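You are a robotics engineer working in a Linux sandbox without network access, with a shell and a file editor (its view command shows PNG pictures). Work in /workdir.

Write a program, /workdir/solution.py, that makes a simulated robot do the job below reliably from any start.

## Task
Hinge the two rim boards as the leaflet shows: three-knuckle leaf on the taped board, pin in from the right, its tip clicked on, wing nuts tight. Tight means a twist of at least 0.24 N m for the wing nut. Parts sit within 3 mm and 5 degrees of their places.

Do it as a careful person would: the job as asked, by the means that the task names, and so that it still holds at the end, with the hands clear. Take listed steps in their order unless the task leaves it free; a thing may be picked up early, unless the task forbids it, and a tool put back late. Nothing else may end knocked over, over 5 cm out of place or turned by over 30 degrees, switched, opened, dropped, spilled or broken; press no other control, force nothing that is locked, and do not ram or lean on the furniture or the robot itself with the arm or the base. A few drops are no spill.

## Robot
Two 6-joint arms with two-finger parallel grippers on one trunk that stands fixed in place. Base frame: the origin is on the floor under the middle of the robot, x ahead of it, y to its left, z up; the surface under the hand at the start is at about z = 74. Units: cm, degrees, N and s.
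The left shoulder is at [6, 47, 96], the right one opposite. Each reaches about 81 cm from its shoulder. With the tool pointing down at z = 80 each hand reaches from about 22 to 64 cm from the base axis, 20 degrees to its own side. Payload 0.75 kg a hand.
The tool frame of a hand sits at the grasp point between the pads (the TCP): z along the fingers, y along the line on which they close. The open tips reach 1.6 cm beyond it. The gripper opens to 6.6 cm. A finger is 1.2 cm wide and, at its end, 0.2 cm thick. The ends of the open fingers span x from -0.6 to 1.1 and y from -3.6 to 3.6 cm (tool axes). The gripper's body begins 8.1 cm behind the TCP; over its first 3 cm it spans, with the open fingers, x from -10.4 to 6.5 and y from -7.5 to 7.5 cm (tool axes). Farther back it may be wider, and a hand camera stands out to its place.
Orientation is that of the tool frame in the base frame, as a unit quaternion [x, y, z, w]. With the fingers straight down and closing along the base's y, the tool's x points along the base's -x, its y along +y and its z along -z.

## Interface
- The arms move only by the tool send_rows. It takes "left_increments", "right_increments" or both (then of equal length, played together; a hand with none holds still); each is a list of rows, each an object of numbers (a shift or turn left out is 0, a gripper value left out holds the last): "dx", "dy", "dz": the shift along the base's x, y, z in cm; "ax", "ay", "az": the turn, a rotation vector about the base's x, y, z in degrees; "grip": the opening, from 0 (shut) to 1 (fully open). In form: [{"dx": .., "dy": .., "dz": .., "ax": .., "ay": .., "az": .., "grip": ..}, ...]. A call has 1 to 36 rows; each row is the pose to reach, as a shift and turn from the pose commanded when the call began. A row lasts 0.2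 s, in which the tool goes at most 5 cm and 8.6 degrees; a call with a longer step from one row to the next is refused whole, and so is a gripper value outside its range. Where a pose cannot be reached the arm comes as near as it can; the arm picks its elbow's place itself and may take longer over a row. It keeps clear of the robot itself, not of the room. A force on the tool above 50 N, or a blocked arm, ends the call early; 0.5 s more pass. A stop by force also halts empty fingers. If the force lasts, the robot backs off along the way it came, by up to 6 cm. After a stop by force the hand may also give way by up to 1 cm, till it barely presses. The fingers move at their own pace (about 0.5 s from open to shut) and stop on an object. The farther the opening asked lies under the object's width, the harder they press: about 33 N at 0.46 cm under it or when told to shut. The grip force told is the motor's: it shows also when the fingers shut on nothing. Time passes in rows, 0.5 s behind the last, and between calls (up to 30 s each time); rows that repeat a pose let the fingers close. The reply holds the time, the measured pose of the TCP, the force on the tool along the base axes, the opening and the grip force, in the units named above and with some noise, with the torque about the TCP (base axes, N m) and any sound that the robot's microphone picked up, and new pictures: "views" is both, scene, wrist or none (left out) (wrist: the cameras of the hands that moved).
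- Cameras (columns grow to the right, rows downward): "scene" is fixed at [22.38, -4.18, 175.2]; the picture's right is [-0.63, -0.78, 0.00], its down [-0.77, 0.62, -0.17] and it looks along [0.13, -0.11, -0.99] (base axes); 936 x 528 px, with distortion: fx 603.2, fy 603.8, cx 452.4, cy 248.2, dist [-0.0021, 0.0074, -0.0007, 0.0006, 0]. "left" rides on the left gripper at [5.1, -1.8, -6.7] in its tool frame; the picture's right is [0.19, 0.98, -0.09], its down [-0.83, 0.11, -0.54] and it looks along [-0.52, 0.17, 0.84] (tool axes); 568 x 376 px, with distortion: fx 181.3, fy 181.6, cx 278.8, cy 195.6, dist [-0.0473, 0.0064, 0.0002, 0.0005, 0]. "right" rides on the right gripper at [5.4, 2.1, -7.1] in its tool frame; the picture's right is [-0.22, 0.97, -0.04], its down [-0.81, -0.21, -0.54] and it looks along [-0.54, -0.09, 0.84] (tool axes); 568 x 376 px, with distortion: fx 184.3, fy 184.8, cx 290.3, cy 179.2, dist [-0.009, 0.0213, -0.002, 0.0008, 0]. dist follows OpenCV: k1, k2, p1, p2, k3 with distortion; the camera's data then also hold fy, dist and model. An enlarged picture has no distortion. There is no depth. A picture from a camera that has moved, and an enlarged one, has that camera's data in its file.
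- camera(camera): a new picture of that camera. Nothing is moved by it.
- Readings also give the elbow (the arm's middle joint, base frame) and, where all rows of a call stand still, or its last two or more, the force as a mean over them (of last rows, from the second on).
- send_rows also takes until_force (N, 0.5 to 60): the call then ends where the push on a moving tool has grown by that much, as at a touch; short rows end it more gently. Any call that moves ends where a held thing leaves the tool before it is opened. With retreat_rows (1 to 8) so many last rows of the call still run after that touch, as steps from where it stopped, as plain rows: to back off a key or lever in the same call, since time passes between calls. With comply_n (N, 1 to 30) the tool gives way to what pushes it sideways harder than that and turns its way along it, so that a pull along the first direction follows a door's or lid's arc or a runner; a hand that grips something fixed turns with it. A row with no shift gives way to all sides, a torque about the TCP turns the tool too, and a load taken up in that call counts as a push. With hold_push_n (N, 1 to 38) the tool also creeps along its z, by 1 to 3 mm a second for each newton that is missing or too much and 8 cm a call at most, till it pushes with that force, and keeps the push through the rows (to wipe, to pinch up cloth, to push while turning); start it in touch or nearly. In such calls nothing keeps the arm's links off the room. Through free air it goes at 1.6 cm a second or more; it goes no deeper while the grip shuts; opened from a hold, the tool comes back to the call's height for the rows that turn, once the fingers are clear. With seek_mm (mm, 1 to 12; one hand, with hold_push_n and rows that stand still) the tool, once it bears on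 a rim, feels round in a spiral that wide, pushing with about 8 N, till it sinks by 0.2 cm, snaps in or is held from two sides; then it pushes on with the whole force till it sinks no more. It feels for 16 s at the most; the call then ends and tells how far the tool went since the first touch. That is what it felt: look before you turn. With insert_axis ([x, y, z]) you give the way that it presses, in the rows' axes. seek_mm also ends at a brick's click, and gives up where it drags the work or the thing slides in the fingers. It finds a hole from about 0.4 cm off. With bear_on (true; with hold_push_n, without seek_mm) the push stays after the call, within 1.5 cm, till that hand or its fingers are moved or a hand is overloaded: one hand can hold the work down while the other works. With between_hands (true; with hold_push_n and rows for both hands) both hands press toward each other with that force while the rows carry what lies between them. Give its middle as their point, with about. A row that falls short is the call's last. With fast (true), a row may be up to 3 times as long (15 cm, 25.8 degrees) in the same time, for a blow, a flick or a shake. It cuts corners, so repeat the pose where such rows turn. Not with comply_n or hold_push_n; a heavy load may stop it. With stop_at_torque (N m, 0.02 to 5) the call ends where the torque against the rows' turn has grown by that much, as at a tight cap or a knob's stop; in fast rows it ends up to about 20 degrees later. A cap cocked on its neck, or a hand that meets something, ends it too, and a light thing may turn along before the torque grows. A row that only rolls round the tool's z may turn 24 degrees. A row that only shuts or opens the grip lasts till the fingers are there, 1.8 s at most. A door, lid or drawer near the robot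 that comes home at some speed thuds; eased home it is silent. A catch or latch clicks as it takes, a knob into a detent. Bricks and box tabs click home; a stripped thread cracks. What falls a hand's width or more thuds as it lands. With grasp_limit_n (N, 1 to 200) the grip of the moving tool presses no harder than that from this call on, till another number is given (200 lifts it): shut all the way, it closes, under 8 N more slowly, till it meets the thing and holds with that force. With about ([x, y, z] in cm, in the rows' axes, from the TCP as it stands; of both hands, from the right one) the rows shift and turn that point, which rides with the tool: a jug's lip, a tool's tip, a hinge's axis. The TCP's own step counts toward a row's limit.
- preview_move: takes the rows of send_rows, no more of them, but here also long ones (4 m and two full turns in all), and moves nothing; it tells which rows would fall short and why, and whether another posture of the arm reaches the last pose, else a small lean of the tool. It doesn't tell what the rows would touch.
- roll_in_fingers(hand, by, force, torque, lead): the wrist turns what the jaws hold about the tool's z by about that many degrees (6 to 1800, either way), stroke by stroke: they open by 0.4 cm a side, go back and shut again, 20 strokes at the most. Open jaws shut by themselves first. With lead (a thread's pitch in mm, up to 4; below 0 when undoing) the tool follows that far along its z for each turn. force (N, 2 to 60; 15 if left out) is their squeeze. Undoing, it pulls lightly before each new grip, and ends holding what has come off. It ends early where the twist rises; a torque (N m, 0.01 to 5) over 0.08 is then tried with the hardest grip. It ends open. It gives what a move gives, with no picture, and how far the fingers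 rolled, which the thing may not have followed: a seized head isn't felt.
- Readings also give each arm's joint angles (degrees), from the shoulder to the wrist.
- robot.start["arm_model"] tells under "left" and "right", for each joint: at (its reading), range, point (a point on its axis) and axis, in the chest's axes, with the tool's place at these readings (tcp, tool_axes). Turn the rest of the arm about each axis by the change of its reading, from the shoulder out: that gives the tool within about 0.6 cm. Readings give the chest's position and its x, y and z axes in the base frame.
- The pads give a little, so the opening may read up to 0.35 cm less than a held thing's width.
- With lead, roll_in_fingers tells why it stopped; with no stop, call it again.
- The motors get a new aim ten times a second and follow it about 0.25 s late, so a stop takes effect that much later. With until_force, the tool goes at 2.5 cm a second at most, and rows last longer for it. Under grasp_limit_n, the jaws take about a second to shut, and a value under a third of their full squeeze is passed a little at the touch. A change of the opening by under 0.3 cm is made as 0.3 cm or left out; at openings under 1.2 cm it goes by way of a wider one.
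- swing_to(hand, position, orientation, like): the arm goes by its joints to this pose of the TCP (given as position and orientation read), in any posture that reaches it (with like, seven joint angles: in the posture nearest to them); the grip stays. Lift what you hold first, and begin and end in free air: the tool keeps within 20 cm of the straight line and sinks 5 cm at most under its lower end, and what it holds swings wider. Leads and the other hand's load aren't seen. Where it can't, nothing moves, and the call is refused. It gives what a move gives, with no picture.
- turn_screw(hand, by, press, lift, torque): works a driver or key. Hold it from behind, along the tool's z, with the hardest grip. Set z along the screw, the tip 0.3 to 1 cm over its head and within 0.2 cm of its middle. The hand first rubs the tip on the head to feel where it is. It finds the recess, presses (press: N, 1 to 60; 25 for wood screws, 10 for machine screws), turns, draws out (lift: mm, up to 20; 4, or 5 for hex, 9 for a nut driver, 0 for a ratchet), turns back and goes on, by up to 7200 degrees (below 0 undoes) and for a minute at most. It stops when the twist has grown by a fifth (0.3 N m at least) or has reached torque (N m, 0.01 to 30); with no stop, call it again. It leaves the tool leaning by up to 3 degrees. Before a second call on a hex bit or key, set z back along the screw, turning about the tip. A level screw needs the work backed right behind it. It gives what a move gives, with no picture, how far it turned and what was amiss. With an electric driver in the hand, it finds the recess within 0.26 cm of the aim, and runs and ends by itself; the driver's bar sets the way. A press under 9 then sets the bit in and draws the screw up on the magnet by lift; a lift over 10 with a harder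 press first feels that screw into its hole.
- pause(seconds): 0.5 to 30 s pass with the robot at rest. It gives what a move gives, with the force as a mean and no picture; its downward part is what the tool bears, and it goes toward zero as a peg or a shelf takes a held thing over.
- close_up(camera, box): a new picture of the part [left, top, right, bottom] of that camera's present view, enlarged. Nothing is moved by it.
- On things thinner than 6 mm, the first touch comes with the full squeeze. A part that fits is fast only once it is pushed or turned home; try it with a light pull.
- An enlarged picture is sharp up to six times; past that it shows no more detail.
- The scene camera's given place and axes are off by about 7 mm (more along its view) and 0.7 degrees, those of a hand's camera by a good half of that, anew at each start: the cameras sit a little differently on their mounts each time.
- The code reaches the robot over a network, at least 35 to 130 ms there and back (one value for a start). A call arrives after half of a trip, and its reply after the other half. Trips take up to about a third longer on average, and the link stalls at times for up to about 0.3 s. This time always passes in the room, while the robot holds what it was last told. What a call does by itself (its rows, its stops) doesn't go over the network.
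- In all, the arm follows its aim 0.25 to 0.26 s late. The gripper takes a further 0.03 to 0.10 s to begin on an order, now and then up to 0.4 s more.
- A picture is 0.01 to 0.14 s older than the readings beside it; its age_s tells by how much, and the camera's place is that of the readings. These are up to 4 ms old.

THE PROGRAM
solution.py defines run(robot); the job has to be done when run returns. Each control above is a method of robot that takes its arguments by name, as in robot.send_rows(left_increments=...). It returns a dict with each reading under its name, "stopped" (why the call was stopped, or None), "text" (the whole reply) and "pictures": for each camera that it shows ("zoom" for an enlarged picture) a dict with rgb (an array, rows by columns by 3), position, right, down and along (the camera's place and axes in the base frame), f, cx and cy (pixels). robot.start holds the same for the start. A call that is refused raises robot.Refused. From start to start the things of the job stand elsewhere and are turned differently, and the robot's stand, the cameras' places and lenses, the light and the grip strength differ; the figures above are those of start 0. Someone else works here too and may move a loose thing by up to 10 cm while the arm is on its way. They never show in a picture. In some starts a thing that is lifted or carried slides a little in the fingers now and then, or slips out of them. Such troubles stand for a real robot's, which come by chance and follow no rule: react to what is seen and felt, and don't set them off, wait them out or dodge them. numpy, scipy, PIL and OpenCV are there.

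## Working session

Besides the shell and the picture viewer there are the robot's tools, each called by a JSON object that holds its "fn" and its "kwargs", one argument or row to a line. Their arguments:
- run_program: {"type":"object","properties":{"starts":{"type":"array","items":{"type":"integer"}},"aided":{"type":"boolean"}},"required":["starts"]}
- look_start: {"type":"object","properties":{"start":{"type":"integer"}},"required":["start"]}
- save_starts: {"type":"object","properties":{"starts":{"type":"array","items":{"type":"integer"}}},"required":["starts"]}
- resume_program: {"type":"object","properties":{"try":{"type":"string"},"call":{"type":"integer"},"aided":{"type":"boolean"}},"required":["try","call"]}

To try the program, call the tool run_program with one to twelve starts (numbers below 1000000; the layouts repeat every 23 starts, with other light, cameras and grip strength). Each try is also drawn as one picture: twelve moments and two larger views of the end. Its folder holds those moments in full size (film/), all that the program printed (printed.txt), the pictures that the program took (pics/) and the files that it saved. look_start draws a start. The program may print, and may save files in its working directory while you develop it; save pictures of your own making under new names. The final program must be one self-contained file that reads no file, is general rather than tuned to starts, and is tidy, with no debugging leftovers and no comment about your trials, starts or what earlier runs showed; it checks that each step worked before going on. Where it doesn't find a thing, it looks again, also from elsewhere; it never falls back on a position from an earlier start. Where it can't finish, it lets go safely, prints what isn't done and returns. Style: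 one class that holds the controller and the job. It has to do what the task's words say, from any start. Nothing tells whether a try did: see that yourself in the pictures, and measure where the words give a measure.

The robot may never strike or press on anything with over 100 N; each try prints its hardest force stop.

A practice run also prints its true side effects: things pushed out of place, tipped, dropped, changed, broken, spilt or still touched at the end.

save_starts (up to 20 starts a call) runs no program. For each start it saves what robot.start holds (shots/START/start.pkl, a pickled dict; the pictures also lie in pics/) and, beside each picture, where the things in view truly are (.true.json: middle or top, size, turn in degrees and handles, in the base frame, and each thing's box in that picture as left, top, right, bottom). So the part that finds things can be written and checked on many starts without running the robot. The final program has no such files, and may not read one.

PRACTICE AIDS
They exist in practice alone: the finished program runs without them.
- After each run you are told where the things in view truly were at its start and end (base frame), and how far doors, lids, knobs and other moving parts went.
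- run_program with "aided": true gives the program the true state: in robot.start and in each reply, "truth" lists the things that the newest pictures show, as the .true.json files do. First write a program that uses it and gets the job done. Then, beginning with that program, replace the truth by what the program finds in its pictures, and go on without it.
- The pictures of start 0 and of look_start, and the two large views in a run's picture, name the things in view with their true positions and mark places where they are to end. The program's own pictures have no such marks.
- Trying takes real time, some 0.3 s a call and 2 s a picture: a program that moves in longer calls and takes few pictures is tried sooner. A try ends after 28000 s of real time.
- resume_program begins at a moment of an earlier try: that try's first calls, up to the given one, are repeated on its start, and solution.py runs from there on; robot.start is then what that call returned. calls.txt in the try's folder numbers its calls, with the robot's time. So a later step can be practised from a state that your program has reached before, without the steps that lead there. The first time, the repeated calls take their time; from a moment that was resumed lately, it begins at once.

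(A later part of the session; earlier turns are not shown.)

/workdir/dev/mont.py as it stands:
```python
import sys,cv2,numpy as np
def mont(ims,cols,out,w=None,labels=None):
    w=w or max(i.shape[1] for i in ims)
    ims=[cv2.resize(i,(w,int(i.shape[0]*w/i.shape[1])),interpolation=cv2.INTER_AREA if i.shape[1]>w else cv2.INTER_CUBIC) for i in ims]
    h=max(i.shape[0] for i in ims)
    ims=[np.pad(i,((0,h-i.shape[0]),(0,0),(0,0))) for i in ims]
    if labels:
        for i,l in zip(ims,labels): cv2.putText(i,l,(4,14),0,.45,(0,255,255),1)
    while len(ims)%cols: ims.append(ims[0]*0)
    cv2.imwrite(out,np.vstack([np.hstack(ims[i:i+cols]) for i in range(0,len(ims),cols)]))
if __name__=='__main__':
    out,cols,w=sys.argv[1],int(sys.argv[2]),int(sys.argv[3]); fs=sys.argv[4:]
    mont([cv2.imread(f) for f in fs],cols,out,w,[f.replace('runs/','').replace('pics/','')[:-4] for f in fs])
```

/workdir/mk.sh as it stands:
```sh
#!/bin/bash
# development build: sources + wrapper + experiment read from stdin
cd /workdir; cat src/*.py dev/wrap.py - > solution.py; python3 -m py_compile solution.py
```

```bash
cd /workdir && ls && wc -l src/* && cat go.sh s.sh l.sh
```

```text
__pycache__
dev
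go.sh
l.sh
last.sh
mk.sh
o.sh
pics
re.sh
runs
s.sh
shots
solution.py
src
start0
   65 src/10_geom.py
   62 src/15_kin.py
  184 src/20_shapes.py
  236 src/30_vision.py
  421 src/40_base.py
  210 src/50_find.py
   86 src/55_locate.py
   89 src/60_plan.py
  181 src/70_handle.py
  310 src/80_fit.py
   41 src/90_job.py
 1885 total
#!/bin/bash
cd /workdir; if [ -n "$1" ]; then grep "CHECKPOINT $2 " runs/$1/out.txt; echo "def run(robot): go(robot,'$1/ck_$2.pkl')" | ./mk.sh; else echo "def run(robot): go(robot)" | ./mk.sh; fi
#!/bin/bash
# anomalies of the last N runs
cd /workdir; for d in $(ls -d runs/* | tail -${1:-1}); do echo "== $d"; grep -E "GHOST|LOST|FAILED|UNLOAD|Stopped|Error|REFUSED|plan .* inf|END|force|blocked|out of reach|could not|SURVEY|ends|heard|NOTE" $d/out.txt | sed -E 's/; the commanded pose is now the measured one//; s/SURVEY .*/SURVEY/; s/stopped in //' | tr -s ' ' | cut -c1-110 | tr '\n' '|' | cut -c1-${2:-700}; echo; done
#!/bin/bash
# log lines of a run between two call numbers; montage of the overlays in that range
cd /workdir; d=runs/$1; awk -v a=$2 -v b=$3 '{n=$1; sub("#","",n); if (n+0>=a && n+0<=b) print}' $d/out.txt | grep -vE "${4:-creep|twist}" | tr -s ' ' | cut -c1-170
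f=$(ls $d/o/*.jpg | awk -F/ -v a=$2 -v b=$3 '{n=substr($NF,1,4)+0; if (n>=a && n<=b) print}' | tail -${5:-8}); [ -n "$f" ] && python3 dev/mont.py dev/a.jpg 4 360 $f
```

{"fn": "resume_program", "kwargs": {
  "try": "034_start1",
  "call": 397,
  "aided": true
}}

```text
start 1: the program ran to its end; ended at 1199 s after 264 calls; force stops 2, the hardest at 50 N; side effects: none; picture: runs/035_start1/film.png
truly, at the start (base frame, cm): three-knuckle stage hinge leaf middle [43.2, 21.3, 76.7], turned -55.0 degrees; two-knuckle stage hinge leaf middle [55.3, 18.2, 76.7], turned 89.0 degrees; ball-head pin middle [29.5, -1.2, 75.7], turned -4.0 degrees; pin tip middle [35.8, 11.2, 75.1], turned -10.0 degrees; wing nut middle [30.2, -11.8, 74.8], turned 17.0 degrees; wing nut middle [35.1, -18.7, 74.8], turned 77.0 degrees; wing nut middle [40.1, -9.8, 74.8], turned -75.0 degrees; wing nut middle [39.3, -22.1, 74.8], turned -93.0 degrees; pin rest middle [29.4, -1.5, 75.1], turned -94.0 degrees; leaf rest middle [49.5, 19.5, 75.1], turned -108.0 degrees; cross screwdriver middle [49.4, 30.1, 75.7], turned -14.0 degrees; leaflet middle [66.5, -3.2, 86.8], turned -104.0 degrees; cross-head screw middle [52.8, 36.7, 76.1], turned -100.0 degrees; cross-head screw middle [56.2, 36.1, 76.1], turned -100.0 degrees
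truly, at the end (base frame, cm): three-knuckle stage hinge leaf middle [47.8, -2.0, 78.8], turned -105.0 degrees; two-knuckle stage hinge leaf middle [43.4, -0.9, 78.8], turned -105.0 degrees; ball-head pin middle [45.5, -1.7, 78.9], turned -15.0 degrees; pin tip middle [47.0, 3.9, 78.9], turned 100.0 degrees; wing nut middle [38.4, 3.9, 79.0], turned 180.0 degrees; wing nut middle [49.7, 0.5, 79.7], turned 125.0 degrees; wing nut middle [43.5, -16.5, 74.8], turned -104.0 degrees; wing nut middle [38.2, 0.3, 79.0], turned 106.0 degrees; wedge middle [47.3, 47.1, 75.0], turned -7.0 degrees; eye hook middle [46.9, 61.3, 76.3], turned -62.0 degrees; cross-head screw middle [52.8, 36.7, 76.1], turned -100.0 degrees; cross screwdriver middle [49.4, 30.1, 75.7], turned -14.0 degrees; cross-head screw middle [56.2, 36.1, 76.1], turned -100.0 degrees; screw block middle [58.0, 35.8, 75.1], turned -100.0 degrees; cross-head screw middle [59.7, 35.5, 76.1], turned -100.0 degrees; leaf rest middle [49.5, 19.5, 75.1], turned -108.0 degrees
```

```bash
cd /workdir && cat src/10_geom.py src/15_kin.py src/40_base.py
```

```text
"""Fit a loose-pin stage hinge to two boards: leaves, pin, tip and four wing nuts.

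Lengths are in cm, angles in degrees, poses are 4x4 matrices. The parts are found by
fitting the outlines of their models to the edges in the pictures.
"""
from itertools import product
from types import SimpleNamespace

import cv2
import numpy as np
from scipy.optimize import least_squares
from scipy.spatial import ConvexHull
from scipy.spatial.transform import Rotation

# ---------------------------------------------------------------- poses

HANDS = ("left", "right")
UP = np.array([0.0, 0.0, 1.0])
inv = np.linalg.inv
norm = np.linalg.norm


def shift(x=0.0, y=0.0, z=0.0):
    pose = np.eye(4)
    pose[:3, 3] = x, y, z
    return pose


def turn(x=0.0, y=0.0, z=0.0):
    """The pose of a rotation vector."""
    pose = np.eye(4)
    pose[:3, :3] = cv2.Rodrigues(np.radians([float(x), float(y), float(z)]))[0]
    return pose


def nudged(pose, change):
    """The pose shifted by change[:3] and turned about its own origin by change[3:6]."""
    out = turn(*change[3:6]) @ pose
    out[:3, 3] = pose[:3, 3] + change[:3]
    return out


def gap(start, end):
    """The change for which nudged(start, change) is end."""
    spin = Rotation.from_matrix(end[:3, :3] @ start[:3, :3].T).as_rotvec(degrees=True)
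    return np.r_[end[:3, 3] - start[:3, 3], spin]


def apply(pose, points):
    """Points moved by one pose, or rows of points moved by each of many poses."""
    offset = pose[:3, 3] if pose.ndim == 2 else pose[..., None, :3, 3]
    return np.asarray(points) @ pose[..., :3, :3].swapaxes(-1, -2) + offset


def heading(vector):
    return np.degrees(np.arctan2(vector[1], vector[0]))


def angle(a, b):
    return np.degrees(np.arctan2(norm(np.cross(a, b)), np.dot(a, b)))


def wrapped(degrees, period=360.0):
    return (degrees + period / 2) % period - period / 2


# ---------------------------------------------------------------- kinematics
# Joints: waist, shoulder, elbow, forearm roll, wrist pitch, wrist roll.

UPPER_ARM = np.array([6.0, 0.0, 30.0])
FOREARM, HAND = 30.0, 19.98
JOINT_LOW = np.array([-120, -60, 28, -150, 12, -168])
JOINT_HIGH = np.array([120, 64, 150, 150, 118, 168])
STIFFNESS = np.radians([125, 265, 250, 78, 108, 14.4])  # N m per degree
ROLL = np.eye(6)[5]


def forward(shoulder, q):
    return (shift(*shoulder) @ turn(z=q[0]) @ turn(y=q[1]) @ shift(*UPPER_ARM) @ turn(y=q[2] - 90)
            @ shift(FOREARM) @ turn(x=q[3]) @ turn(y=q[4]) @ turn(x=q[5]) @ shift(HAND)
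            @ turn(y=90))


def inverse(shoulder, pose):
    """Joint angles for tool poses, elbow up and wrist bent forward; NaN out of reach."""
    x, y, z = np.moveaxis(pose[..., :3, 3] - HAND * pose[..., :3, 2] - shoulder, -1, 0)
    span, upper = np.sqrt(x * x + y * y + z * z), norm(UPPER_ARM)
    span = np.where((span > 5) & (span < upper + FOREARM), span, np.nan)
    waist, rise = np.arctan2(y, x), np.arcsin(z / span)
    at_shoulder, at_wrist = (np.arccos((a * a + span * span - b * b) / (2 * a * span))
                             for a, b in ((upper, FOREARM), (FOREARM, upper)))
    lean = np.arctan2(UPPER_ARM[2], UPPER_ARM[0]) - rise - at_shoulder
    droop = at_wrist - rise
    ahead = np.stack([np.cos(droop) * np.cos(waist), np.cos(droop) * np.sin(waist),
                      -np.sin(droop)], axis=-1)
    aside = np.stack([-np.sin(waist), np.cos(waist), 0 * waist], axis=-1)
    m = np.stack([ahead, aside, np.cross(ahead, aside)], axis=-2) @ pose[..., :3, :3]
    return np.degrees(np.stack([
        waist, lean, np.pi / 2 + droop - lean, np.arctan2(m[..., 1, 2], -m[..., 2, 2]),
        np.arccos(np.clip(m[..., 0, 2], -1, 1)), np.arctan2(m[..., 0, 1], -m[..., 0, 0])], axis=-1))


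def joint_room(q):
    """How far joint angles stay inside their working ranges; negative outside."""
    return np.nan_to_num(np.minimum(q - JOINT_LOW, JOINT_HIGH - q).min(axis=-1), nan=-90)


def jacobian(shoulder, q, point=(0, 0, 0)):
    """Shift of a point of the tool, and the tool's turn, per degree of each joint."""
    pose, *moved = (forward(shoulder, q + 0.01 * e) @ shift(*point) for e in np.eye(7, 6, -1))
    return np.array([gap(pose, other) for other in moved]).T / 0.01


def arm_balls(shoulder, q):
    """Centres and radii of balls that enclose an arm."""
    tool = forward(shoulder, q)
    elbow = apply(shift(*shoulder) @ turn(z=q[0]) @ turn(y=q[1]), UPPER_ARM)
    hand = apply(tool, [(0, 0, -HAND), (0, 4, -10), (0, -4, -10), (-7, 0, -11), (3, 0, -8),
                        (0, 0, -3)])
    centres = np.vstack([np.linspace(shoulder, elbow, 6), np.linspace(elbow, hand[0], 6), hand])
    return centres, np.r_[[6.0] * 13, 4.5, 4.5, 4.5, 4.0, 4.0]


def pointing(point, bearing, tilt, roll=0.0):
    """Tool pose at a point, its fingers tilted from straight down towards a bearing."""
    return shift(*point) @ turn(z=bearing) @ turn(y=180 - tilt) @ turn(z=roll)


# ---------------------------------------------------------------- the job


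class StageHinge:
    """The controller of the two arms and the job they do."""

    def __init__(self, robot):
        self.robot = robot
        self.state = robot.start
        self.lenses = robot.start["pictures"]
        self.scene_pose = make_view(self.lenses["scene"]).pose
        self.arms = [self.make_arm(hand) for hand in HANDS]
        self.left, self.right = self.arms
        self.board = self.table = self.table_colour = None
        self.loose, self.fitted, self.ghosts, self.heard = [], [], [], ""
        self.bare = np.zeros(GRID.shape[:2], bool)
        self.heights = self.ceiling = np.full(GRID.shape[:2], 85.0, np.float32)
        self.random = np.random.default_rng(0)
        self.done = 0
        self.resize(1.0)

    def make_arm(self, hand):
        start = self.robot.start
        arm = SimpleNamespace(name=hand, aim=None, errors=np.zeros(9), load=None, parked=False)
        arm.side = 1 if hand == "left" else -1
        arm.shoulder = np.add(start["chest position"], start["arm_model"][hand]["point"][1])
        arm.told_mount = inv(self.reading(arm)) @ make_view(self.lenses[hand]).pose
        arm.mount = arm.told_mount
        arm.drag = np.zeros((2, 6))
        arm.fingers_seen = arm.bearing = None
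        return arm

    def resize(self, size):
        self.size = size
        self.shapes = {"board": board_shape(size), "leaf3": leaf_shape(size, 3),
                       "leaf2": leaf_shape(size, 2), "pin": pin_shape(size),
                       "tip": tip_shape(size), "nut": nut_shape(size)}

    # ------------------------------------------------------------ where the hands are

    def reading(self, arm):
        pose = shift(*self.state[arm.name + "_position"])
        pose[:3, :3] = Rotation.from_quat(self.state[arm.name + "_orientation"]).as_matrix()
        return pose

    def joints(self, arm):
        return inverse(arm.shoulder, self.reading(arm))

    def width(self, arm):
        return self.state[arm.name + "_gripper_width"]

    @staticmethod
    def joint_errors(arm, q, errors):
        """True minus read joint angles: fixed offsets, and sag under the links' weight."""
        pose, slope = forward(arm.shoulder, q), np.zeros(6)
        for joint, sag in zip((1, 3, 4), errors[6:]):
            lower = forward(arm.shoulder, q + np.eye(6)[joint])[2, 3] - pose[2, 3]
            slope[joint] = -sag * lower
        return errors[:6] + slope

    def true_pose(self, arm, q):
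        return forward(arm.shoulder, q + self.joint_errors(arm, q, arm.errors))

    def tool(self, arm):
        return self.true_pose(arm, self.joints(arm))

    def solve(self, arm, pose):
        """The joint readings at which the tool truly has this pose."""
        q = inverse(arm.shoulder, pose)
        if np.isnan(q).any():
            raise RuntimeError(f"the {arm.name} hand does not reach that far")
        return q - self.joint_errors(arm, q - arm.errors[:6], arm.errors)

    # ------------------------------------------------------------ motion

    @staticmethod
    def lags(arm, q):
        """Joint readings minus commands at rest, after a rising and after a falling command."""
        lean, droop = np.radians([q[1], q[1] + q[2] - 90])
        lever = 6 * np.cos(lean) + 30 * np.sin(lean) + 18 * np.cos(droop) + 1
        return arm.drag + [[-0.1, 0.017 * lever - 0.4, 0.15, 0, 0, 0],
                           [0.1, 0.053 * lever + 0.6, 0.75, 0, 0, 0]]

    def take_aim(self, arm):
        """Make the commanded pose known again, by commanding the arm to stay where it is."""
        if arm.aim is None:
            aim = self.joints(arm) - self.lags(arm, self.joints(arm)).mean(axis=0)
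            pose = forward(arm.shoulder, aim)
            self.state = self.robot.swing_to(
                hand=arm.name, position=pose[:3, 3].tolist(),
                orientation=Rotation.from_matrix(pose[:3, :3]).as_quat().tolist())
            arm.aim = aim

    def play(self, moves, grip=None, **options):
        """Play (arm, joint commands) pairs together, a row for each command; False if cut short."""
        for first in range(0, len(moves[0][1]), 36):
            rows = {}
            for arm, path in moves:
                start = forward(arm.shoulder, arm.aim)
                changes = [gap(start, forward(arm.shoulder, q)) for q in path[first:first + 36]]
                extra = {} if grip is None else {"grip": float(np.clip(grip / OPEN, 0, 1))}
                rows[arm.name + "_increments"] = [
                    dict(zip(("dx", "dy", "dz", "ax", "ay", "az"), change.tolist()), **extra)
                    for change in changes]
            self.state = self.robot.send_rows(**rows, **options)
            self.heard += self.state["text"].partition("heard:")[2]
            whole = not self.state["stopped"] and "out of reach" not in self.state["text"]
            for arm, path in moves:
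                arm.aim = path[first:first + 36][-1] if whole else None
                arm.parked = False
            if not whole:
                return False
        return True

    def commands(self, arm, route, pace):
        """Commands that take the joints along a route, each joint led by its lag."""
        self.take_aim(arm)
        q, aim, path = self.joints(arm), arm.aim, []
        anchor, sense = q, np.zeros(6)
        for goal in route:
            going = np.abs(goal - anchor) > 0.1
            sense = np.where(going, np.sign(goal - anchor), sense)
            anchor = np.where(going, goal, anchor)
            rising, falling = self.lags(arm, goal)
            lag = (rising + falling + sense * (rising - falling)) / 2
            if np.abs(q - lag - aim).max() > 0.7:
                path += self.steps(arm, aim, q - lag, 1.0)
                aim = q - lag
            path += self.steps(arm, aim, goal - lag, pace)
            q, aim = goal, goal - lag
        return path

    @staticmethod
    def steps(arm, start, end, pace):
        """Evenly spaced joint commands, each within pace times the longest row."""
        rates = [jacobian(arm.shoulder, start + t * (end - start)) @ (end - start)
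                 for t in (0, 0.5, 1)]
        rows = max(max(norm(rate[:3]) / 4.5, norm(rate[3:]) / 7.8) for rate in rates)
        return list(np.linspace(start, end, int(rows / pace) + 2)[1:])

    def follow(self, arm, route, pace=1.0, **options):
        path = self.commands(arm, route, pace)
        return self.play([(arm, path + path[-1:] * 2)], **options)

    def glide(self, arm, goal, pace=0.4, **options):
        """Move the tool along a straight line."""
        start = self.tool(arm)
        change = gap(start, goal)
        count = int(max(norm(change[:3]) / 4.4, norm(change[3:]) / 7.6) / pace) + 1
        route = [self.solve(arm, nudged(start, change * (i + 1) / count)) for i in range(count)]
        return self.follow(arm, route, pace, **options)

    def trim(self, arm, miss, point, within):
        """Shift a point of the tool a little, while the sticky shoulder stays where it is.

        Commanded turns are followed in coarse steps, so the command only shifts: the turn
        that the other joints make is taken back inside the shoulder's friction band.
        """
        self.take_aim(arm)
        q = self.joints(arm)
        rising, falling = self.lags(arm, q)
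        lag, slopes = q - arm.aim, jacobian(arm.shoulder, arm.aim)
        truly = jacobian(arm.shoulder, q + arm.errors[:6], point)[:3] * [1, 0, 1, 1, 1, 1]
        system = np.vstack([truly / np.c_[list(within)], 1e3 * slopes[3:]])
        for free in ([0, 1, 3, 4, 5], range(6)):
            step, slack = np.zeros(6), np.zeros(6)
            step[free] = np.linalg.lstsq(system[:, free], np.r_[0.8 * miss / within, 0, 0, 0])[0]
            if norm((truly @ step - 0.8 * miss) / within) < 0.6:
                break
        for joint, least in ((0, 0.02), (2, 0.05)):
            if abs(step[joint]) > least:
                way = np.sign(step[joint])
                edge = rising[joint] if way > 0 else falling[joint]
                slack[joint] = 0.6 * way * max(0, way * (lag[joint] - edge))
        step[free] -= np.linalg.lstsq(system[:, free], np.r_[0, 0, 0, system[3:] @ slack])[0]
        aim = inverse(arm.shoulder, shift(*slopes[:3] @ (step + slack))
                      @ forward(arm.shoulder, arm.aim))
        if not rising[1] + 0.25 < q[1] - aim[1] < falling[1] - 0.25:
            aim = arm.aim + step + slack
            aim[1] = q[1] - (rising[1] + falling[1]) / 2
        return self.play([(arm, [aim] * 2)])

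    def settle(self, arm, target, point=FINGER_END, within=(0.05, 0.05, 0.2), tries=20):
        """Bring a point of the tool to within so much of a target, along each axis."""
        for _ in range(tries):
            miss = target - apply(self.tool(arm), point)
            if norm(miss / within) < 1:
                return True
            log('  creep settle', miss)  # DEV
            if not self.trim(arm, miss * min(1, 0.6 / norm(miss)), point, within):
                break
        return False

    def creep(self, arm, target, point, way, guided=0.0, step=0.15, give=0.55):
        """Ease a point of the tool along a line to a target; gives how far it falls short.

        The aim is corrected sideways after every step, except over the last stretch, on
        which the parts guide each other. The way ends early where it is blocked.
        """
        self.take_aim(arm)
        least, pressed, waited = np.inf, 0.0, 0
        while True:
            miss = target - apply(self.tool(arm), point)
            short = miss @ way
            aside = (miss - short * way) * (short > guided)
            pressed = max(0.0, pressed - 2 * max(0.0, least - short))
            least = min(least, short)
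            log('  creep', short, miss - short * way, pressed)  # DEV
            if short < 0.04 or pressed > give:
                return short
            waited = waited + 1 if norm(aside) > 0.06 and waited < 3 else 0
            ahead = 0.03 if waited else min(step, short + 0.02)
            pressed += ahead
            pose = shift(*ahead * way + 0.6 * aside.clip(-0.25, 0.25)) @ forward(arm.shoulder, arm.aim)
            if not self.play([(arm, [inverse(arm.shoulder, pose)])]):
                return (target - apply(self.tool(arm), point)) @ way

    def grip(self, arm, width, **options):
        self.take_aim(arm)
        self.play([(arm, [arm.aim] * 3)], grip=width, **options)
        return self.width(arm)

    def travel(self, arm, goal, **options):
        """Go by the joints to a pose, lifting the hand and its load over what is in the way."""
        start, end = self.joints(arm), self.solve(arm, goal)
        route = np.array([start] + self.steps(arm, start, end, 0.6 if arm.load else 0.85))
        points = np.vstack(hand_points(self.width(arm)))
        if arm.load:
            points = np.vstack([points, apply(arm.load.hold, corners_of(self.shapes[arm.load.kind]))])
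        spots = apply(np.array([self.true_pose(arm, q) for q in route]), points)
        lever = np.radians(norm((spots - arm.shoulder)[..., :2], axis=-1))
        need = ((lookup(self.ceiling, spots) - spots[..., 2]) / lever).max(axis=1).clip(0, 20)
        lift = np.minimum(np.maximum.accumulate(need), np.maximum.accumulate(need[::-1])[::-1])
        route = np.vstack([route - np.outer(lift, np.eye(6)[1]), end])
        if not self.follow(arm, route, **options):
            return False
        last, q = end - route[-3:-1][int(lift[-1] > 0)], self.joints(arm)
        surprise = q - arm.aim - self.lags(arm, q)
        arm.drag += 0.2 * np.clip(surprise, -0.6, 0.6) * [last > 0.5, last < -0.5]
        return True

    def other(self, arm):
        return self.right if arm is self.left else self.left

    def shaded(self, arm, q, points):
        """Which points an arm in this posture hides from the scene camera."""
        eye = self.scene_pose[:3, 3]
        centres, radii = arm_balls(arm.shoulder, q)
        along = (points - eye) @ (centres - eye).T / norm(points - eye, axis=-1, keepdims=True)
        return ((along > 0) & (norm(centres - eye, axis=1) ** 2 - along ** 2 < radii ** 2)).any(-1)

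    def park(self, arm):
        """Fold an arm away, to where it hides the least of the table."""
        if not arm.parked:
            self.withdraw(arm)
            table = box(range(28, 68, 3), range(-36, 36, 3), [75])
            poses = [shift(*arm.shoulder) @ turn(z=-arm.side * bearing) @ pointing((21, 0, z), 0, 0)
                     for z in (2, -5) for bearing in (0, 20, 40, 55)]
            self.travel(arm, min(poses, key=lambda pose: self.shaded(
                arm, inverse(arm.shoulder, pose), table).sum()))
            arm.parked = True

    # ------------------------------------------------------------ pictures

    def photo(self, arm, target, radius):
        """An enlarged picture round a point, by an arm's camera or (None) the scene camera."""
        name = arm.name if arm else "scene"
        lens = self.lenses[name]
        x, y, z = apply(inv(self.tool(arm) @ arm.mount if arm else self.scene_pose), target)
        size, z = np.array(lens["rgb"].shape[1::-1]), max(z, 1.0)
        bend = 1 + lens.get("dist", [0])[0] * min(1.5, (x * x + y * y) / (z * z))
        half = size * np.clip(radius * lens["f"] / z / size[1], 1 / 12, 0.45)
        middle = np.array([lens["cx"], lens["cy"]]) + lens["f"] * bend * np.array([x, y]) / z
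        middle = np.clip(middle, half, size - half - 1)
        reply = self.robot.close_up(camera=name, box=np.r_[middle - half, middle + half].tolist())
        view = make_view(reply["pictures"]["zoom"])
        view.pose = self.tool(arm) @ arm.mount if arm else self.scene_pose
        for other in self.arms:
            view.blockers.append((finger_shape(self.width(other)),
                                  inv(view.pose) @ self.tool(other), 0.08))
        return view

    @staticmethod
    def refit(views, shape, pose, spread, reaches=(16, 10, 6, 4, 3, 3), count=300):
        """A shape's pose fitted to pictures: the pose, its covariance and its support."""
        items = [(view, shape, lambda x, back=inv(view.pose): back @ nudged(pose, x), count)
                 for view in views]
        change, covariance, support = fit_edges(items, spread, reaches)
        return nudged(pose, change), covariance, support.mean()

    # ------------------------------------------------------------ calibration

    def spot_board(self, arm):
        """Look for the blue tape, and for the outline of the boards round it."""
        top = 77.5
        view = self.photo(arm, (50, 0, top), 45)
        red, green, blue = np.moveaxis(cv2.GaussianBlur(view.rgb, (0, 0), 1), 2, 0)
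        mask = np.uint8((blue > 1.1 * red + 4) & (green > 0.95 * red))
        _, _, stats, centres = cv2.connectedComponentsWithStats(mask)
        for index in 1 + np.argsort(-stats[1:, cv2.CC_STAT_AREA])[:3]:
            ray = view.pose[:3, :3] @ np.r_[(centres[index] - view.centre) / view.f, 1]
            tape = view.pose[:3, 3] + ray * (top - view.pose[2, 3]) / ray[2]
            if stats[index, cv2.CC_STAT_AREA] < 25 or norm(tape[:2]) > 90:
                continue
            near = self.photo(arm, tape - (8, 0, 0), 16)
            poses = [shift(*tape) @ shift(-8) @ turn(z=yaw) for yaw in range(-60, 61, 3)]
            _, pose, size = max(((*hit, size) for size in np.arange(0.9, 1.15, 0.03)
                                 for hit in search(near, board_shape(size), poses, 9, 0.3)),
                                key=lambda hit: hit[0], default=(0, poses[0], 1))
            change, _, support = fit_edges(
                [(near, board_shape(size), lambda x: inv(near.pose) @ nudged(pose, x)
                  @ np.diag([1 + x[6]] * 3 + [1]), 500)], [1, 1, 0.2, 2, 2, 3, 0.02])
            if support[0] > 0.55:
                pose = nudged(pose, change)
                self.board = shift(*pose[:3, 3]) @ turn(z=heading(pose[:, 0]))
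                self.resize(size * (1 + change[6]))
                return True
        return False

    def find_board(self):
        for arm in self.arms:
            self.park(arm)
        if self.spot_board(None):
            return
        for arm in self.arms:
            self.travel(arm, pointing((38, arm.side * 12, 108), 0, 10))
            if self.spot_board(arm):
                return
            self.park(arm)
        raise RuntimeError("the boards were not found")

    def sight_board(self, arm, rough):
        """The boards' pose as this arm's camera sees it now, with covariance and support."""
        shape = self.shapes["board"]
        view = self.photo(arm, self.board[:3, 3], 14)
        guesses = [self.board]
        if rough:
            poses = [self.board @ turn(z=yaw) for yaw in (0, -3, 3, -6, 6, -9, 9)]
            guesses += [pose for lift in (0, -1.5, 1.5) for _, pose
                        in search(view, shape, shift(z=lift) @ poses, 5, 0.35, keep=2)]
        fits = [self.refit([view], shape, guess, [1, 1, 1, 3, 3, 3], reaches, 600)
                for guess in guesses
                for reaches in ((40, 25, 16, 10, 6, 4, 3, 3), (14, 10, 6, 4, 3, 3))]
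        return view, *max(fits, key=lambda fit: fit[2])

    def calibrate(self):
        """Find the joints' errors, the cameras' places and the kit's size from board views."""
        sights, guess = [], (self.board, self.size)
        for arm in self.arms:
            self.park(self.other(arm))
            views = []
            for back, side, height, swing, tilt, roll in (
                    (14, 0, 17, 0, 8, 0), (10, 0, 12, 0, 15, 0), (4, 0, 12, 20, 32, 30),
                    (2, 0, 12, 0, 30, 100), (0, 0, 9, 0, 35, 160), (0, 0, 9, 25, 38, 180),
                    (20, 12, 12, -35, 5, 0), (20, -12, 12, 35, 5, 0), (4, 0, 12, -20, 32, -30),
                    (2, 0, 12, 0, 30, -100), (0, 0, 9, -25, 38, 180), (2, 0, 18, 0, 35, -160)):
                bearing = heading(self.board[:3, 3] - arm.shoulder)
                spot = self.board[:3, 3] + apply(turn(z=bearing), (-back, side, height))
                pose = pointing(spot, bearing + swing, tilt, roll)
                while norm(apply(pose, (0, 0, -HAND)) - arm.shoulder) > 58:
                    pose = shift(*apply(turn(z=bearing), (-1, 0, 0))) @ pose
                if joint_room(self.solve(arm, pose)) < 0:
                    continue
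                self.travel(arm, pose)
                view, seen, covariance, support = self.sight_board(arm, len(views) < 4)
                if support > 0.6:
                    views.append(view)
                    covariance = 4 * covariance + np.diag([0.03] * 3 + [0.12] * 3) ** 2
                    sights.append((arm, self.joints(arm), inv(view.pose) @ seen, self.size,
                                   inv(np.linalg.cholesky(covariance))))
                    self.adjust(sights, *guess)
            if len(views) < 5:
                raise RuntimeError(f"the {arm.name} camera does not see the boards")
            self.measure_fingers(arm)
            for _ in range(2):
                misfits = self.adjust(sights, *guess)
                sights = [sight for sight, misfit in zip(sights, misfits) if misfit < 6]
        self.sights = sights

    def measure_fingers(self, arm):
        """Find the fingertips in the hand camera's frame."""
        shots = []
        for width in (1.5, 4, OPEN):
            shape = finger_shape(self.grip(arm, width))
            view = self.photo(arm, apply(self.tool(arm), (0.5, 0, 0.5)), 1.2 + width / 3)
            view.blockers = []
            shots.append((view, shape))
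        best = 0.5
        for mount in (shift(z=z) @ arm.mount for z in (0, -0.3, 0.3)):
            change, _, support = fit_edges(
                [(*shot, lambda x: inv(nudged(mount, x)), 400) for shot in shots],
                [0.2] * 3 + [0.3] * 3, (45, 30, 20, 13, 8, 5, 3, 3))
            if support.mean() > best:
                best = support.mean()
                arm.fingers_seen = apply(inv(nudged(mount, change)), FINGER_END)

    def adjust(self, sights, board, size):
        """Fit the arms' errors and the boards' pose and size; gives each sight's misfit."""
        spread = np.r_[[0.7, 0.7, 0.7, 3, 3, 3, 0.3, 1, 1] * 2, [0.4] * 12, 2, 2, 1, 3, 0.02]

        def misfit(x):
            values = x * spread
            self.board = nudged(board, np.r_[values[30:33], 0, 0, values[33]])
            self.size = size + values[34]
            rows = [x]
            for index, arm in enumerate(self.arms):
                arm.errors = values[9 * index:][:9]
                arm.mount = nudged(arm.told_mount, values[18 + 6 * index:])
                if arm.fingers_seen is not None:
                    rows.append((apply(arm.mount, arm.fingers_seen) - FINGER_END) / 0.015)
            for arm, q, seen, assumed, weight in sights:
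                seen = shift(*seen[:3, 3] * (self.size / assumed - 1)) @ seen
                row = weight @ gap(self.board, self.true_pose(arm, q) @ arm.mount @ seen)
                rows.append(row / (1 + row @ row / 25) ** 0.25)
            return rows

        best = least_squares(lambda x: np.concatenate(misfit(x)), 0 * spread, method="lm", ftol=1e-4)
        rows = misfit(best.x)
        self.resize(self.size)
        return norm(rows[-len(sights):], axis=1)
```

```bash
cd /workdir && cat src/60_plan.py src/70_handle.py src/90_job.py
```

```text
    # ------------------------------------------------------------ planning

    def pose_costs(self, arm, poses, widths, away, stretch=0.0):
        """How awkward tool poses are, if the hand comes from away; infinite if impossible."""
        costs = np.full(poses.shape[:-2], np.inf)
        live = poses[..., 2, 2] < -0.3
        poses, widths = poses[live], np.broadcast_to(widths, live.shape)[live]
        q, q_away = (inverse(arm.shoulder, shift(*offset) @ poses) - arm.errors[:6]
                     for offset in ((0, 0, 0), away))
        room = np.minimum(joint_room(q), joint_room(q_away)) + stretch
        reached = (room > 0) & (np.abs(q - q_away).max(axis=1) < 70)
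        live[live] = reached
        poses = poses[reached]
        fingers, body = (apply(poses, points) for points in hand_points(widths[reached]))
        touch = (fingers[..., 2] - lookup(self.heights, fingers)).min(axis=1)
        clear = (body[..., 2] - lookup(self.ceiling, body)).min(axis=1)
        costs[live] = np.where((touch > -0.06) & (clear > 0), 8 / (room[reached] + 3)
                               + 0.5 / (np.abs(clear) + 0.5) + 2 * (1 + poses[:, 2, 2]), np.inf)
        return costs

    def grip_costs(self, kind, places, away, margin):
        """For each place of a part, arm and grip: the least cost, and which spin has it."""
        grips = grips_for(kind, self.size)
        poses = places[:, None, None] @ spins(kind)[:, None] @ grips.poses
        widths = np.minimum(grips.widths + margin, OPEN)
        costs = np.stack([self.pose_costs(arm, poses, widths, away) for arm in self.arms], axis=1)
        return costs.min(axis=2) + grips.costs / 2, costs.argmin(axis=2)

    def stops(self, part):
        """Free places where a part can be put down to be taken anew."""
        x, y, _ = np.moveaxis(apply(inv(self.board), GRID), 2, 0)
        free = (self.heights < self.table + 0.1) & (x > -21) & (x < 8) & (y > -23) & (y < 26)
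        room = cv2.distanceTransform(np.uint8(free), cv2.DIST_L2, 5) * CELL
        spots = []
        for wish in ((34, 0), (36, -14), (36, 14), (30, -24), (44, -20), (40, 0), (42, 20)):
            merit = np.minimum(room, 6) - 0.25 * norm(GRID[..., :2] - wish, axis=2) - 99 * (room < 2.6)
            for spot in spots:
                merit -= 99 * (norm(GRID[..., :2] - spot[:2], axis=2) < 4)
            if merit.max() > -50:
                spots.append(GRID.reshape(-1, 3)[merit.argmax()] + UP * self.table)
        if part.kind.startswith("leaf"):
            spots.append(apply(part.pose, (2.2 * self.size, 0, 0)))
        places = np.array([shift(*spot) @ turn(z=yaw) @ stance for spot in spots
                           for stance in stances(part.kind, self.size)[:1 + (part.kind == "nut")]
                           for yaw in range(0, 360, 15)]).reshape(-1, 4, 4)
        if part.kind == "nut":
            places = np.vstack([places, [self.board @ shift(-8 * self.size, y) @ turn(z=yaw)
                                         for y in (-3, 3) for yaw in range(0, 360, 15)]])
        corners = corners_of(self.shapes[part.kind])
        hull = box(*np.linspace(corners.min(axis=0), corners.max(axis=0), 7).T)
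        points = apply(places, hull)
        under = lookup(grown(self.heights, 0.6), points).max(axis=1)
        return places[under < np.maximum(points[..., 2].min(axis=1), self.table) + 0.5]

    def plan(self, part, seats, away, penalty, doubt):
        """The first move of the cheapest way to a seat, directly or by putting the part down.

        doubt is how much chance may add to a grip's cost, so that one that failed gives way.
        """
        kind, grips = part.kind, grips_for(part.kind, self.size)
        (here,), (spin,) = self.grip_costs(kind, part.pose[None], 3 * UP, 0.7)
        here += self.random.uniform(0, doubt, here.shape)
        final = self.grip_costs(kind, seats, away, 0.4)[0].min(axis=0)
        final += [[penalty(arm, grip) for grip in grips.poses] for arm in self.arms]
        total, drops = (here + final)[None], [None]
        if total.min() > REGRIP:
            stops = self.stops(part)
            retake = self.grip_costs(kind, stops, 3 * UP, 1.4)[0]
            rocks = (0, -10, 10, -20, 20, -28, 28) if kind in ("nut", "tip") else (0,)
            drops = np.array([stops @ turn(y=rock) for rock in rocks])
            lowest = apply(drops, corners_of(self.shapes[kind]))[..., 2].min(axis=-1)
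            drops[..., 2, 3] += lowest[0] - lowest
            leave = np.array([self.grip_costs(kind, places, 3 * UP, 1.4)[0] + REGRIP + (rock / 20) ** 2
                              for places, rock in zip(drops, rocks)])
            rest = final
            for _ in range(3):
                onward = leave + (retake + rest).min(axis=(1, 2))[:, None, None]
                rest = np.minimum(final, onward.min(axis=(0, 1), initial=np.inf))
            total = np.concatenate([total, here + onward.reshape(-1, *here.shape)])
            drops = [None, *drops.reshape(-1, 4, 4)]
        stop, hand, grip = np.unravel_index(total.argmin(), total.shape)
        move = SimpleNamespace(cost=total.min(), arm=self.arms[hand], width=grips.widths[grip],
                               grip=spins(kind)[spin[hand, grip]] @ grips.poses[grip], stop=None)
        if stop:
            places = drops[stop] @ spins(kind)
            opening = min(move.width + 1.4, OPEN)
            move.stop = places[self.pose_costs(move.arm, places @ move.grip, opening, 3 * UP).argmin()]
        return move

    # ------------------------------------------------------------ taking and putting down

    def load_pose(self, arm):
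        return self.tool(arm) @ arm.load.hold

    def holding(self, arm):
        return abs(self.width(arm) - arm.load.width) < 0.35

    def rise(self, arm, height=3.0, **options):
        self.glide(arm, shift(z=height) @ self.tool(arm), 0.25, **options)

    def lower(self, arm, goal, point=FINGER_END, within=0.07):
        """Come straight down to a pose, with a stop just above it to correct the aim."""
        if not self.glide(arm, shift(z=0.7) @ goal, 0.25):
            return False
        self.settle(arm, apply(goal, point) + 0.7 * UP, point, (within, within, 0.3), 5)
        return self.glide(arm, goal, 0.08)

    def ease_down(self, arm, goal, point, depth):
        """Keep a point of the load well centred while it comes to a pose and up to depth below."""
        self.glide(arm, shift(z=0.6) @ goal, 0.1)
        for height, tries in ((0.4, 10), (0.17, 8), (-0.05, 3), (-depth, 3)):
            self.settle(arm, apply(goal, point) + height * UP, point, (0.045, 0.045, 0.1), tries)

    def check_load(self, arm):
        """Measure how the load sits in the fingers; False if it is not there."""
        load = arm.load
        shape = self.shapes[load.kind]
        if not self.holding(arm):
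            return False
        extent = norm(np.ptp(corners_of(shape), axis=0)) / 2
        pose = self.load_pose(arm)
        view = self.photo(arm, self.middle(load.kind, pose), extent + 0.3)
        pivot = self.tool(arm) @ shift(*FINGER_END - 0.3 * UP)
        best = (pose, None, 0)
        rolls = (0, 18, -18) if load.kind == "nut" else (0,)
        for slid, turned, roll in product((0, 0.25, -0.25), (0, 7, -7, 15, -15), rolls):
            guess = pivot @ shift(z=slid) @ turn(y=turned) @ inv(pivot) @ pose @ turn(z=roll)
            best = max(best, self.refit([view], shape, guess, [0.1] * 3 + [3] * 3,
                                        (24, 16, 10, 6, 4, 4, 4)), key=lambda fit: fit[2])
            if best[2] > 0.7:
                break
        log('load', load.kind, self.width(arm), best[2], gap(load.hold, inv(self.tool(arm)) @ best[0])); show(view, [(shape, best[0])], 'load')  # DEV
        if best[2] > 0.4:
            load.hold = inv(self.tool(arm)) @ best[0]
        return best[2] > 0.4

    def pick(self, move, part):
        """Take a part and lift it; False if it has moved, or is not held as planned."""
        arm, before = move.arm, part.pose
        self.park(self.other(arm))
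        if not self.travel(arm, shift(z=3) @ part.pose @ move.grip, grip=OPEN):
            return False
        if not self.sight(arm, part, 0.8) and not hasattr(part, "looked_again"):
            part.looked_again = True
            return False
        if norm(gap(before, part.pose) / ([1] * 3 + [15] * 3)) > 1:
            return False
        goal = part.pose @ move.grip
        self.grip(arm, min(move.width + 1.0, OPEN))
        if not self.lower(arm, goal):
            self.rise(arm)
            return False
        self.settle(arm, apply(goal, FINGER_END), within=(0.1, 0.1, 0.08), tries=4)
        if part.kind == "nut" and part.rolled:
            self.settle(arm, apply(goal, FINGER_END) - 0.3 * UP, within=(0.1, 0.1, 0.08), tries=3)
        log('at grip', gap(goal @ shift(*FINGER_END), self.tool(arm) @ shift(*FINGER_END)))  # DEV
        self.grip(arm, 0)
        hold = inv(self.tool(arm)) @ part.pose
        hold[1, 3] -= apply(hold @ move.grip, FINGER_END)[1]
        arm.load = SimpleNamespace(kind=part.kind, hold=hold, width=move.width - 0.1)
        if self.holding(arm):
            self.rise(arm)
            if self.check_load(arm):
                self.forget(part)
                return True
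            if self.width(arm) > 0.12:
                self.glide(arm, shift(z=0.3) @ goal, 0.1)
        log('LOST AT PICK', self.width(arm), move.width)  # DEV
        self.let_go(arm, min(move.width + 1.0, OPEN) - self.width(arm))
        self.rise(arm)
        return False

    def let_go(self, arm, margin=1.0):
        """Open the fingers gently; the part as it was held last."""
        part = SimpleNamespace(kind=arm.load.kind, pose=self.load_pose(arm), score=1)
        width, arm.load = self.width(arm), None
        self.grip(arm, width + 0.1)
        self.grip(arm, width + margin)
        return part

    def put_down(self, arm, stop, goal):
        """Set the load on a stop with the tool at a goal; failing that, on whatever is under it."""
        if stop is not None and self.travel(arm, shift(z=3) @ goal):
            corners = corners_of(self.shapes[arm.load.kind])
            low, level = (apply(pose, corners)[:, 2].min() for pose in (goal @ arm.load.hold, stop))
            self.lower(arm, shift(z=max(level - low, 0) - 0.1) @ goal, within=0.3)
            log('at drop', gap(stop, self.load_pose(arm)))  # DEV
        elif self.width(arm) > 0.12:
            self.creep(arm, self.tool(arm)[:3, 3] - 15 * UP, np.zeros(3), -UP, 15, 0.25, 0.8)
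        self.loose.insert(0, self.let_go(arm, 1.3))
        self.rise(arm)
        self.chart()

    def fetch(self, kind, seats, away, penalty):
        """Get a part into a hand, held so that it can go to one of the seats; gives the arm."""
        setbacks = 0
        for _ in range(20):
            part = self.find(kind)
            middle = self.middle(kind, part.pose)
            arms = sorted(self.arms, key=lambda arm: norm(middle - arm.shoulder) + 12 * arm.parked)
            if not any(self.look_at(arm, middle, 8) and self.sight(arm, part, 1.5) for arm in arms):
                log('GHOST', kind, middle)  # DEV
                self.ghosts.append((kind, middle))
                self.forget(part)
                self.survey()
                continue
            for leeway in (0, 1, 2.5):
                self.chart(part, leeway)
                move = self.plan(part, seats, away, penalty, setbacks)
                if np.isfinite(move.cost):
                    break
            log('plan', kind, move.cost, move.arm.name, move.width, angle((part.pose @ move.grip)[:3, 2], -UP), None if move.stop is None else (move.stop[:3, 3], round(angle(move.stop[:3, 2], UP)), round(angle((move.stop @ move.grip)[:3, 2], -UP))))  # DEV
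            if np.isinf(move.cost):
                self.forget(part)
                self.loose.append(part)
                self.survey()
            elif not self.pick(move, part):
                setbacks += 1
            elif move.stop is None:
                return move.arm
            else:
                self.put_down(move.arm, move.stop, move.stop @ move.grip)
        raise RuntimeError(f"the {NAMES[kind]} could not be picked up")

    def present(self, arm, seats, away):
        """Carry the load to the seat that suits the arm best, stopping short by away."""
        self.chart()
        poses = shift(z=0.15) @ seats[:, None] @ spins(arm.load.kind) @ inv(arm.load.hold)
        costs = self.pose_costs(arm, poses, self.width(arm), away, 2.5)
        return np.isfinite(costs.min()) and self.travel(
            arm, shift(*away) @ poses.reshape(-1, 4, 4)[costs.argmin()])

    def aligned(self, arm, seat):
        """The tool pose that brings a round load to a seat with the least turn."""
        pose = self.load_pose(arm)
        pose = turn(*np.degrees(np.cross(pose[:3, 2], seat[:3, 2]))) @ pose
        pose[:3, 3] = seat[:3, 3]
        return pose @ inv(arm.load.hold)

    def unload(self, arm):
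        """Put what the hand may still hold down on a free place."""
        if arm.load and self.width(arm) > 0.12:
            self.chart()
            stops = self.stops(SimpleNamespace(kind=arm.load.kind, pose=self.load_pose(arm)))
            stops = (stops[:, None] @ spins(arm.load.kind)).reshape(-1, 4, 4)
            goals = shift(z=0.2) @ stops @ inv(arm.load.hold)
            costs = self.pose_costs(arm, goals, self.width(arm) + 1.3, 3 * UP)
            if np.isfinite(costs).any():
                self.put_down(arm, stops[costs.argmin()], goals[costs.argmin()])
            else:
                self.put_down(arm, None, None)
        arm.load = None

    def deliver(self, kind, seats, away, offer, penalty):
        """Fetch a part and offer it to one of its seats until it goes on; gives the arm."""
        seats = np.array(seats)
        for _ in range(6):
            arm = self.fetch(kind, seats, away, penalty)
            for _ in range(4):
                if not (self.present(arm, seats, away) and self.check_load(arm)):
                    break
                if offer(arm):
                    return arm
                log('OFFER FAILED', kind)  # DEV
            log('UNLOAD', kind, self.width(arm))  # DEV
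            self.unload(arm)
            if self.width(arm) < 0.12:
                self.survey()
        raise RuntimeError(f"the {NAMES[kind]} does not go on")

    # ------------------------------------------------------------ the whole job

    def agenda(self):
        """The steps in the leaflet's order; each gives True once it is seen to be done."""
        steps = [("three-knuckle leaf on the taped board", lambda: self.fit_leaf("leaf3")),
                 ("two-knuckle leaf on the other board", lambda: self.fit_leaf("leaf2")),
                 ("pin in from the right", self.fit_pin), ("tip clicked on", self.fit_tip)]
        for (row, x), (hand, y) in product((("far", STUD_X), ("near", -STUD_X)),
                                           (("left", STUD_Y), ("right", -STUD_Y))):
            steps.append((f"{row} {hand} wing nut tight", lambda x=x, y=y: self.fit_nut(x, y)))
        return steps

    def prepare(self):
        self.find_board()
        self.calibrate()
        self.align_scene()
        self.survey()

    def assemble(self):
        for name, step in self.agenda()[len(self.fitted):]:
            if not any(step() for _ in range(4)):
                raise RuntimeError(f"four attempts failed at: {name}")
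            self.done += 1
            checkpoint(f's{self.done}')  # DEV

    def run(self):
        try:
            if self.table is None:  # DEV
                self.prepare(); checkpoint('s0')  # DEV
            self.assemble()
        except (RuntimeError, self.robot.Refused) as error:
            traceback.print_exc(file=sys.stdout)  # DEV
            print(f"Stopped: {error}.")
            print("Not done:", "; ".join(name for name, _ in self.agenda()[self.done:]))
        for arm in self.arms:
            try:
                self.unload(arm)
                self.park(arm)
            except (RuntimeError, self.robot.Refused) as error:
                print(f"The {arm.name} hand could not be taken clear: {error}.")
```

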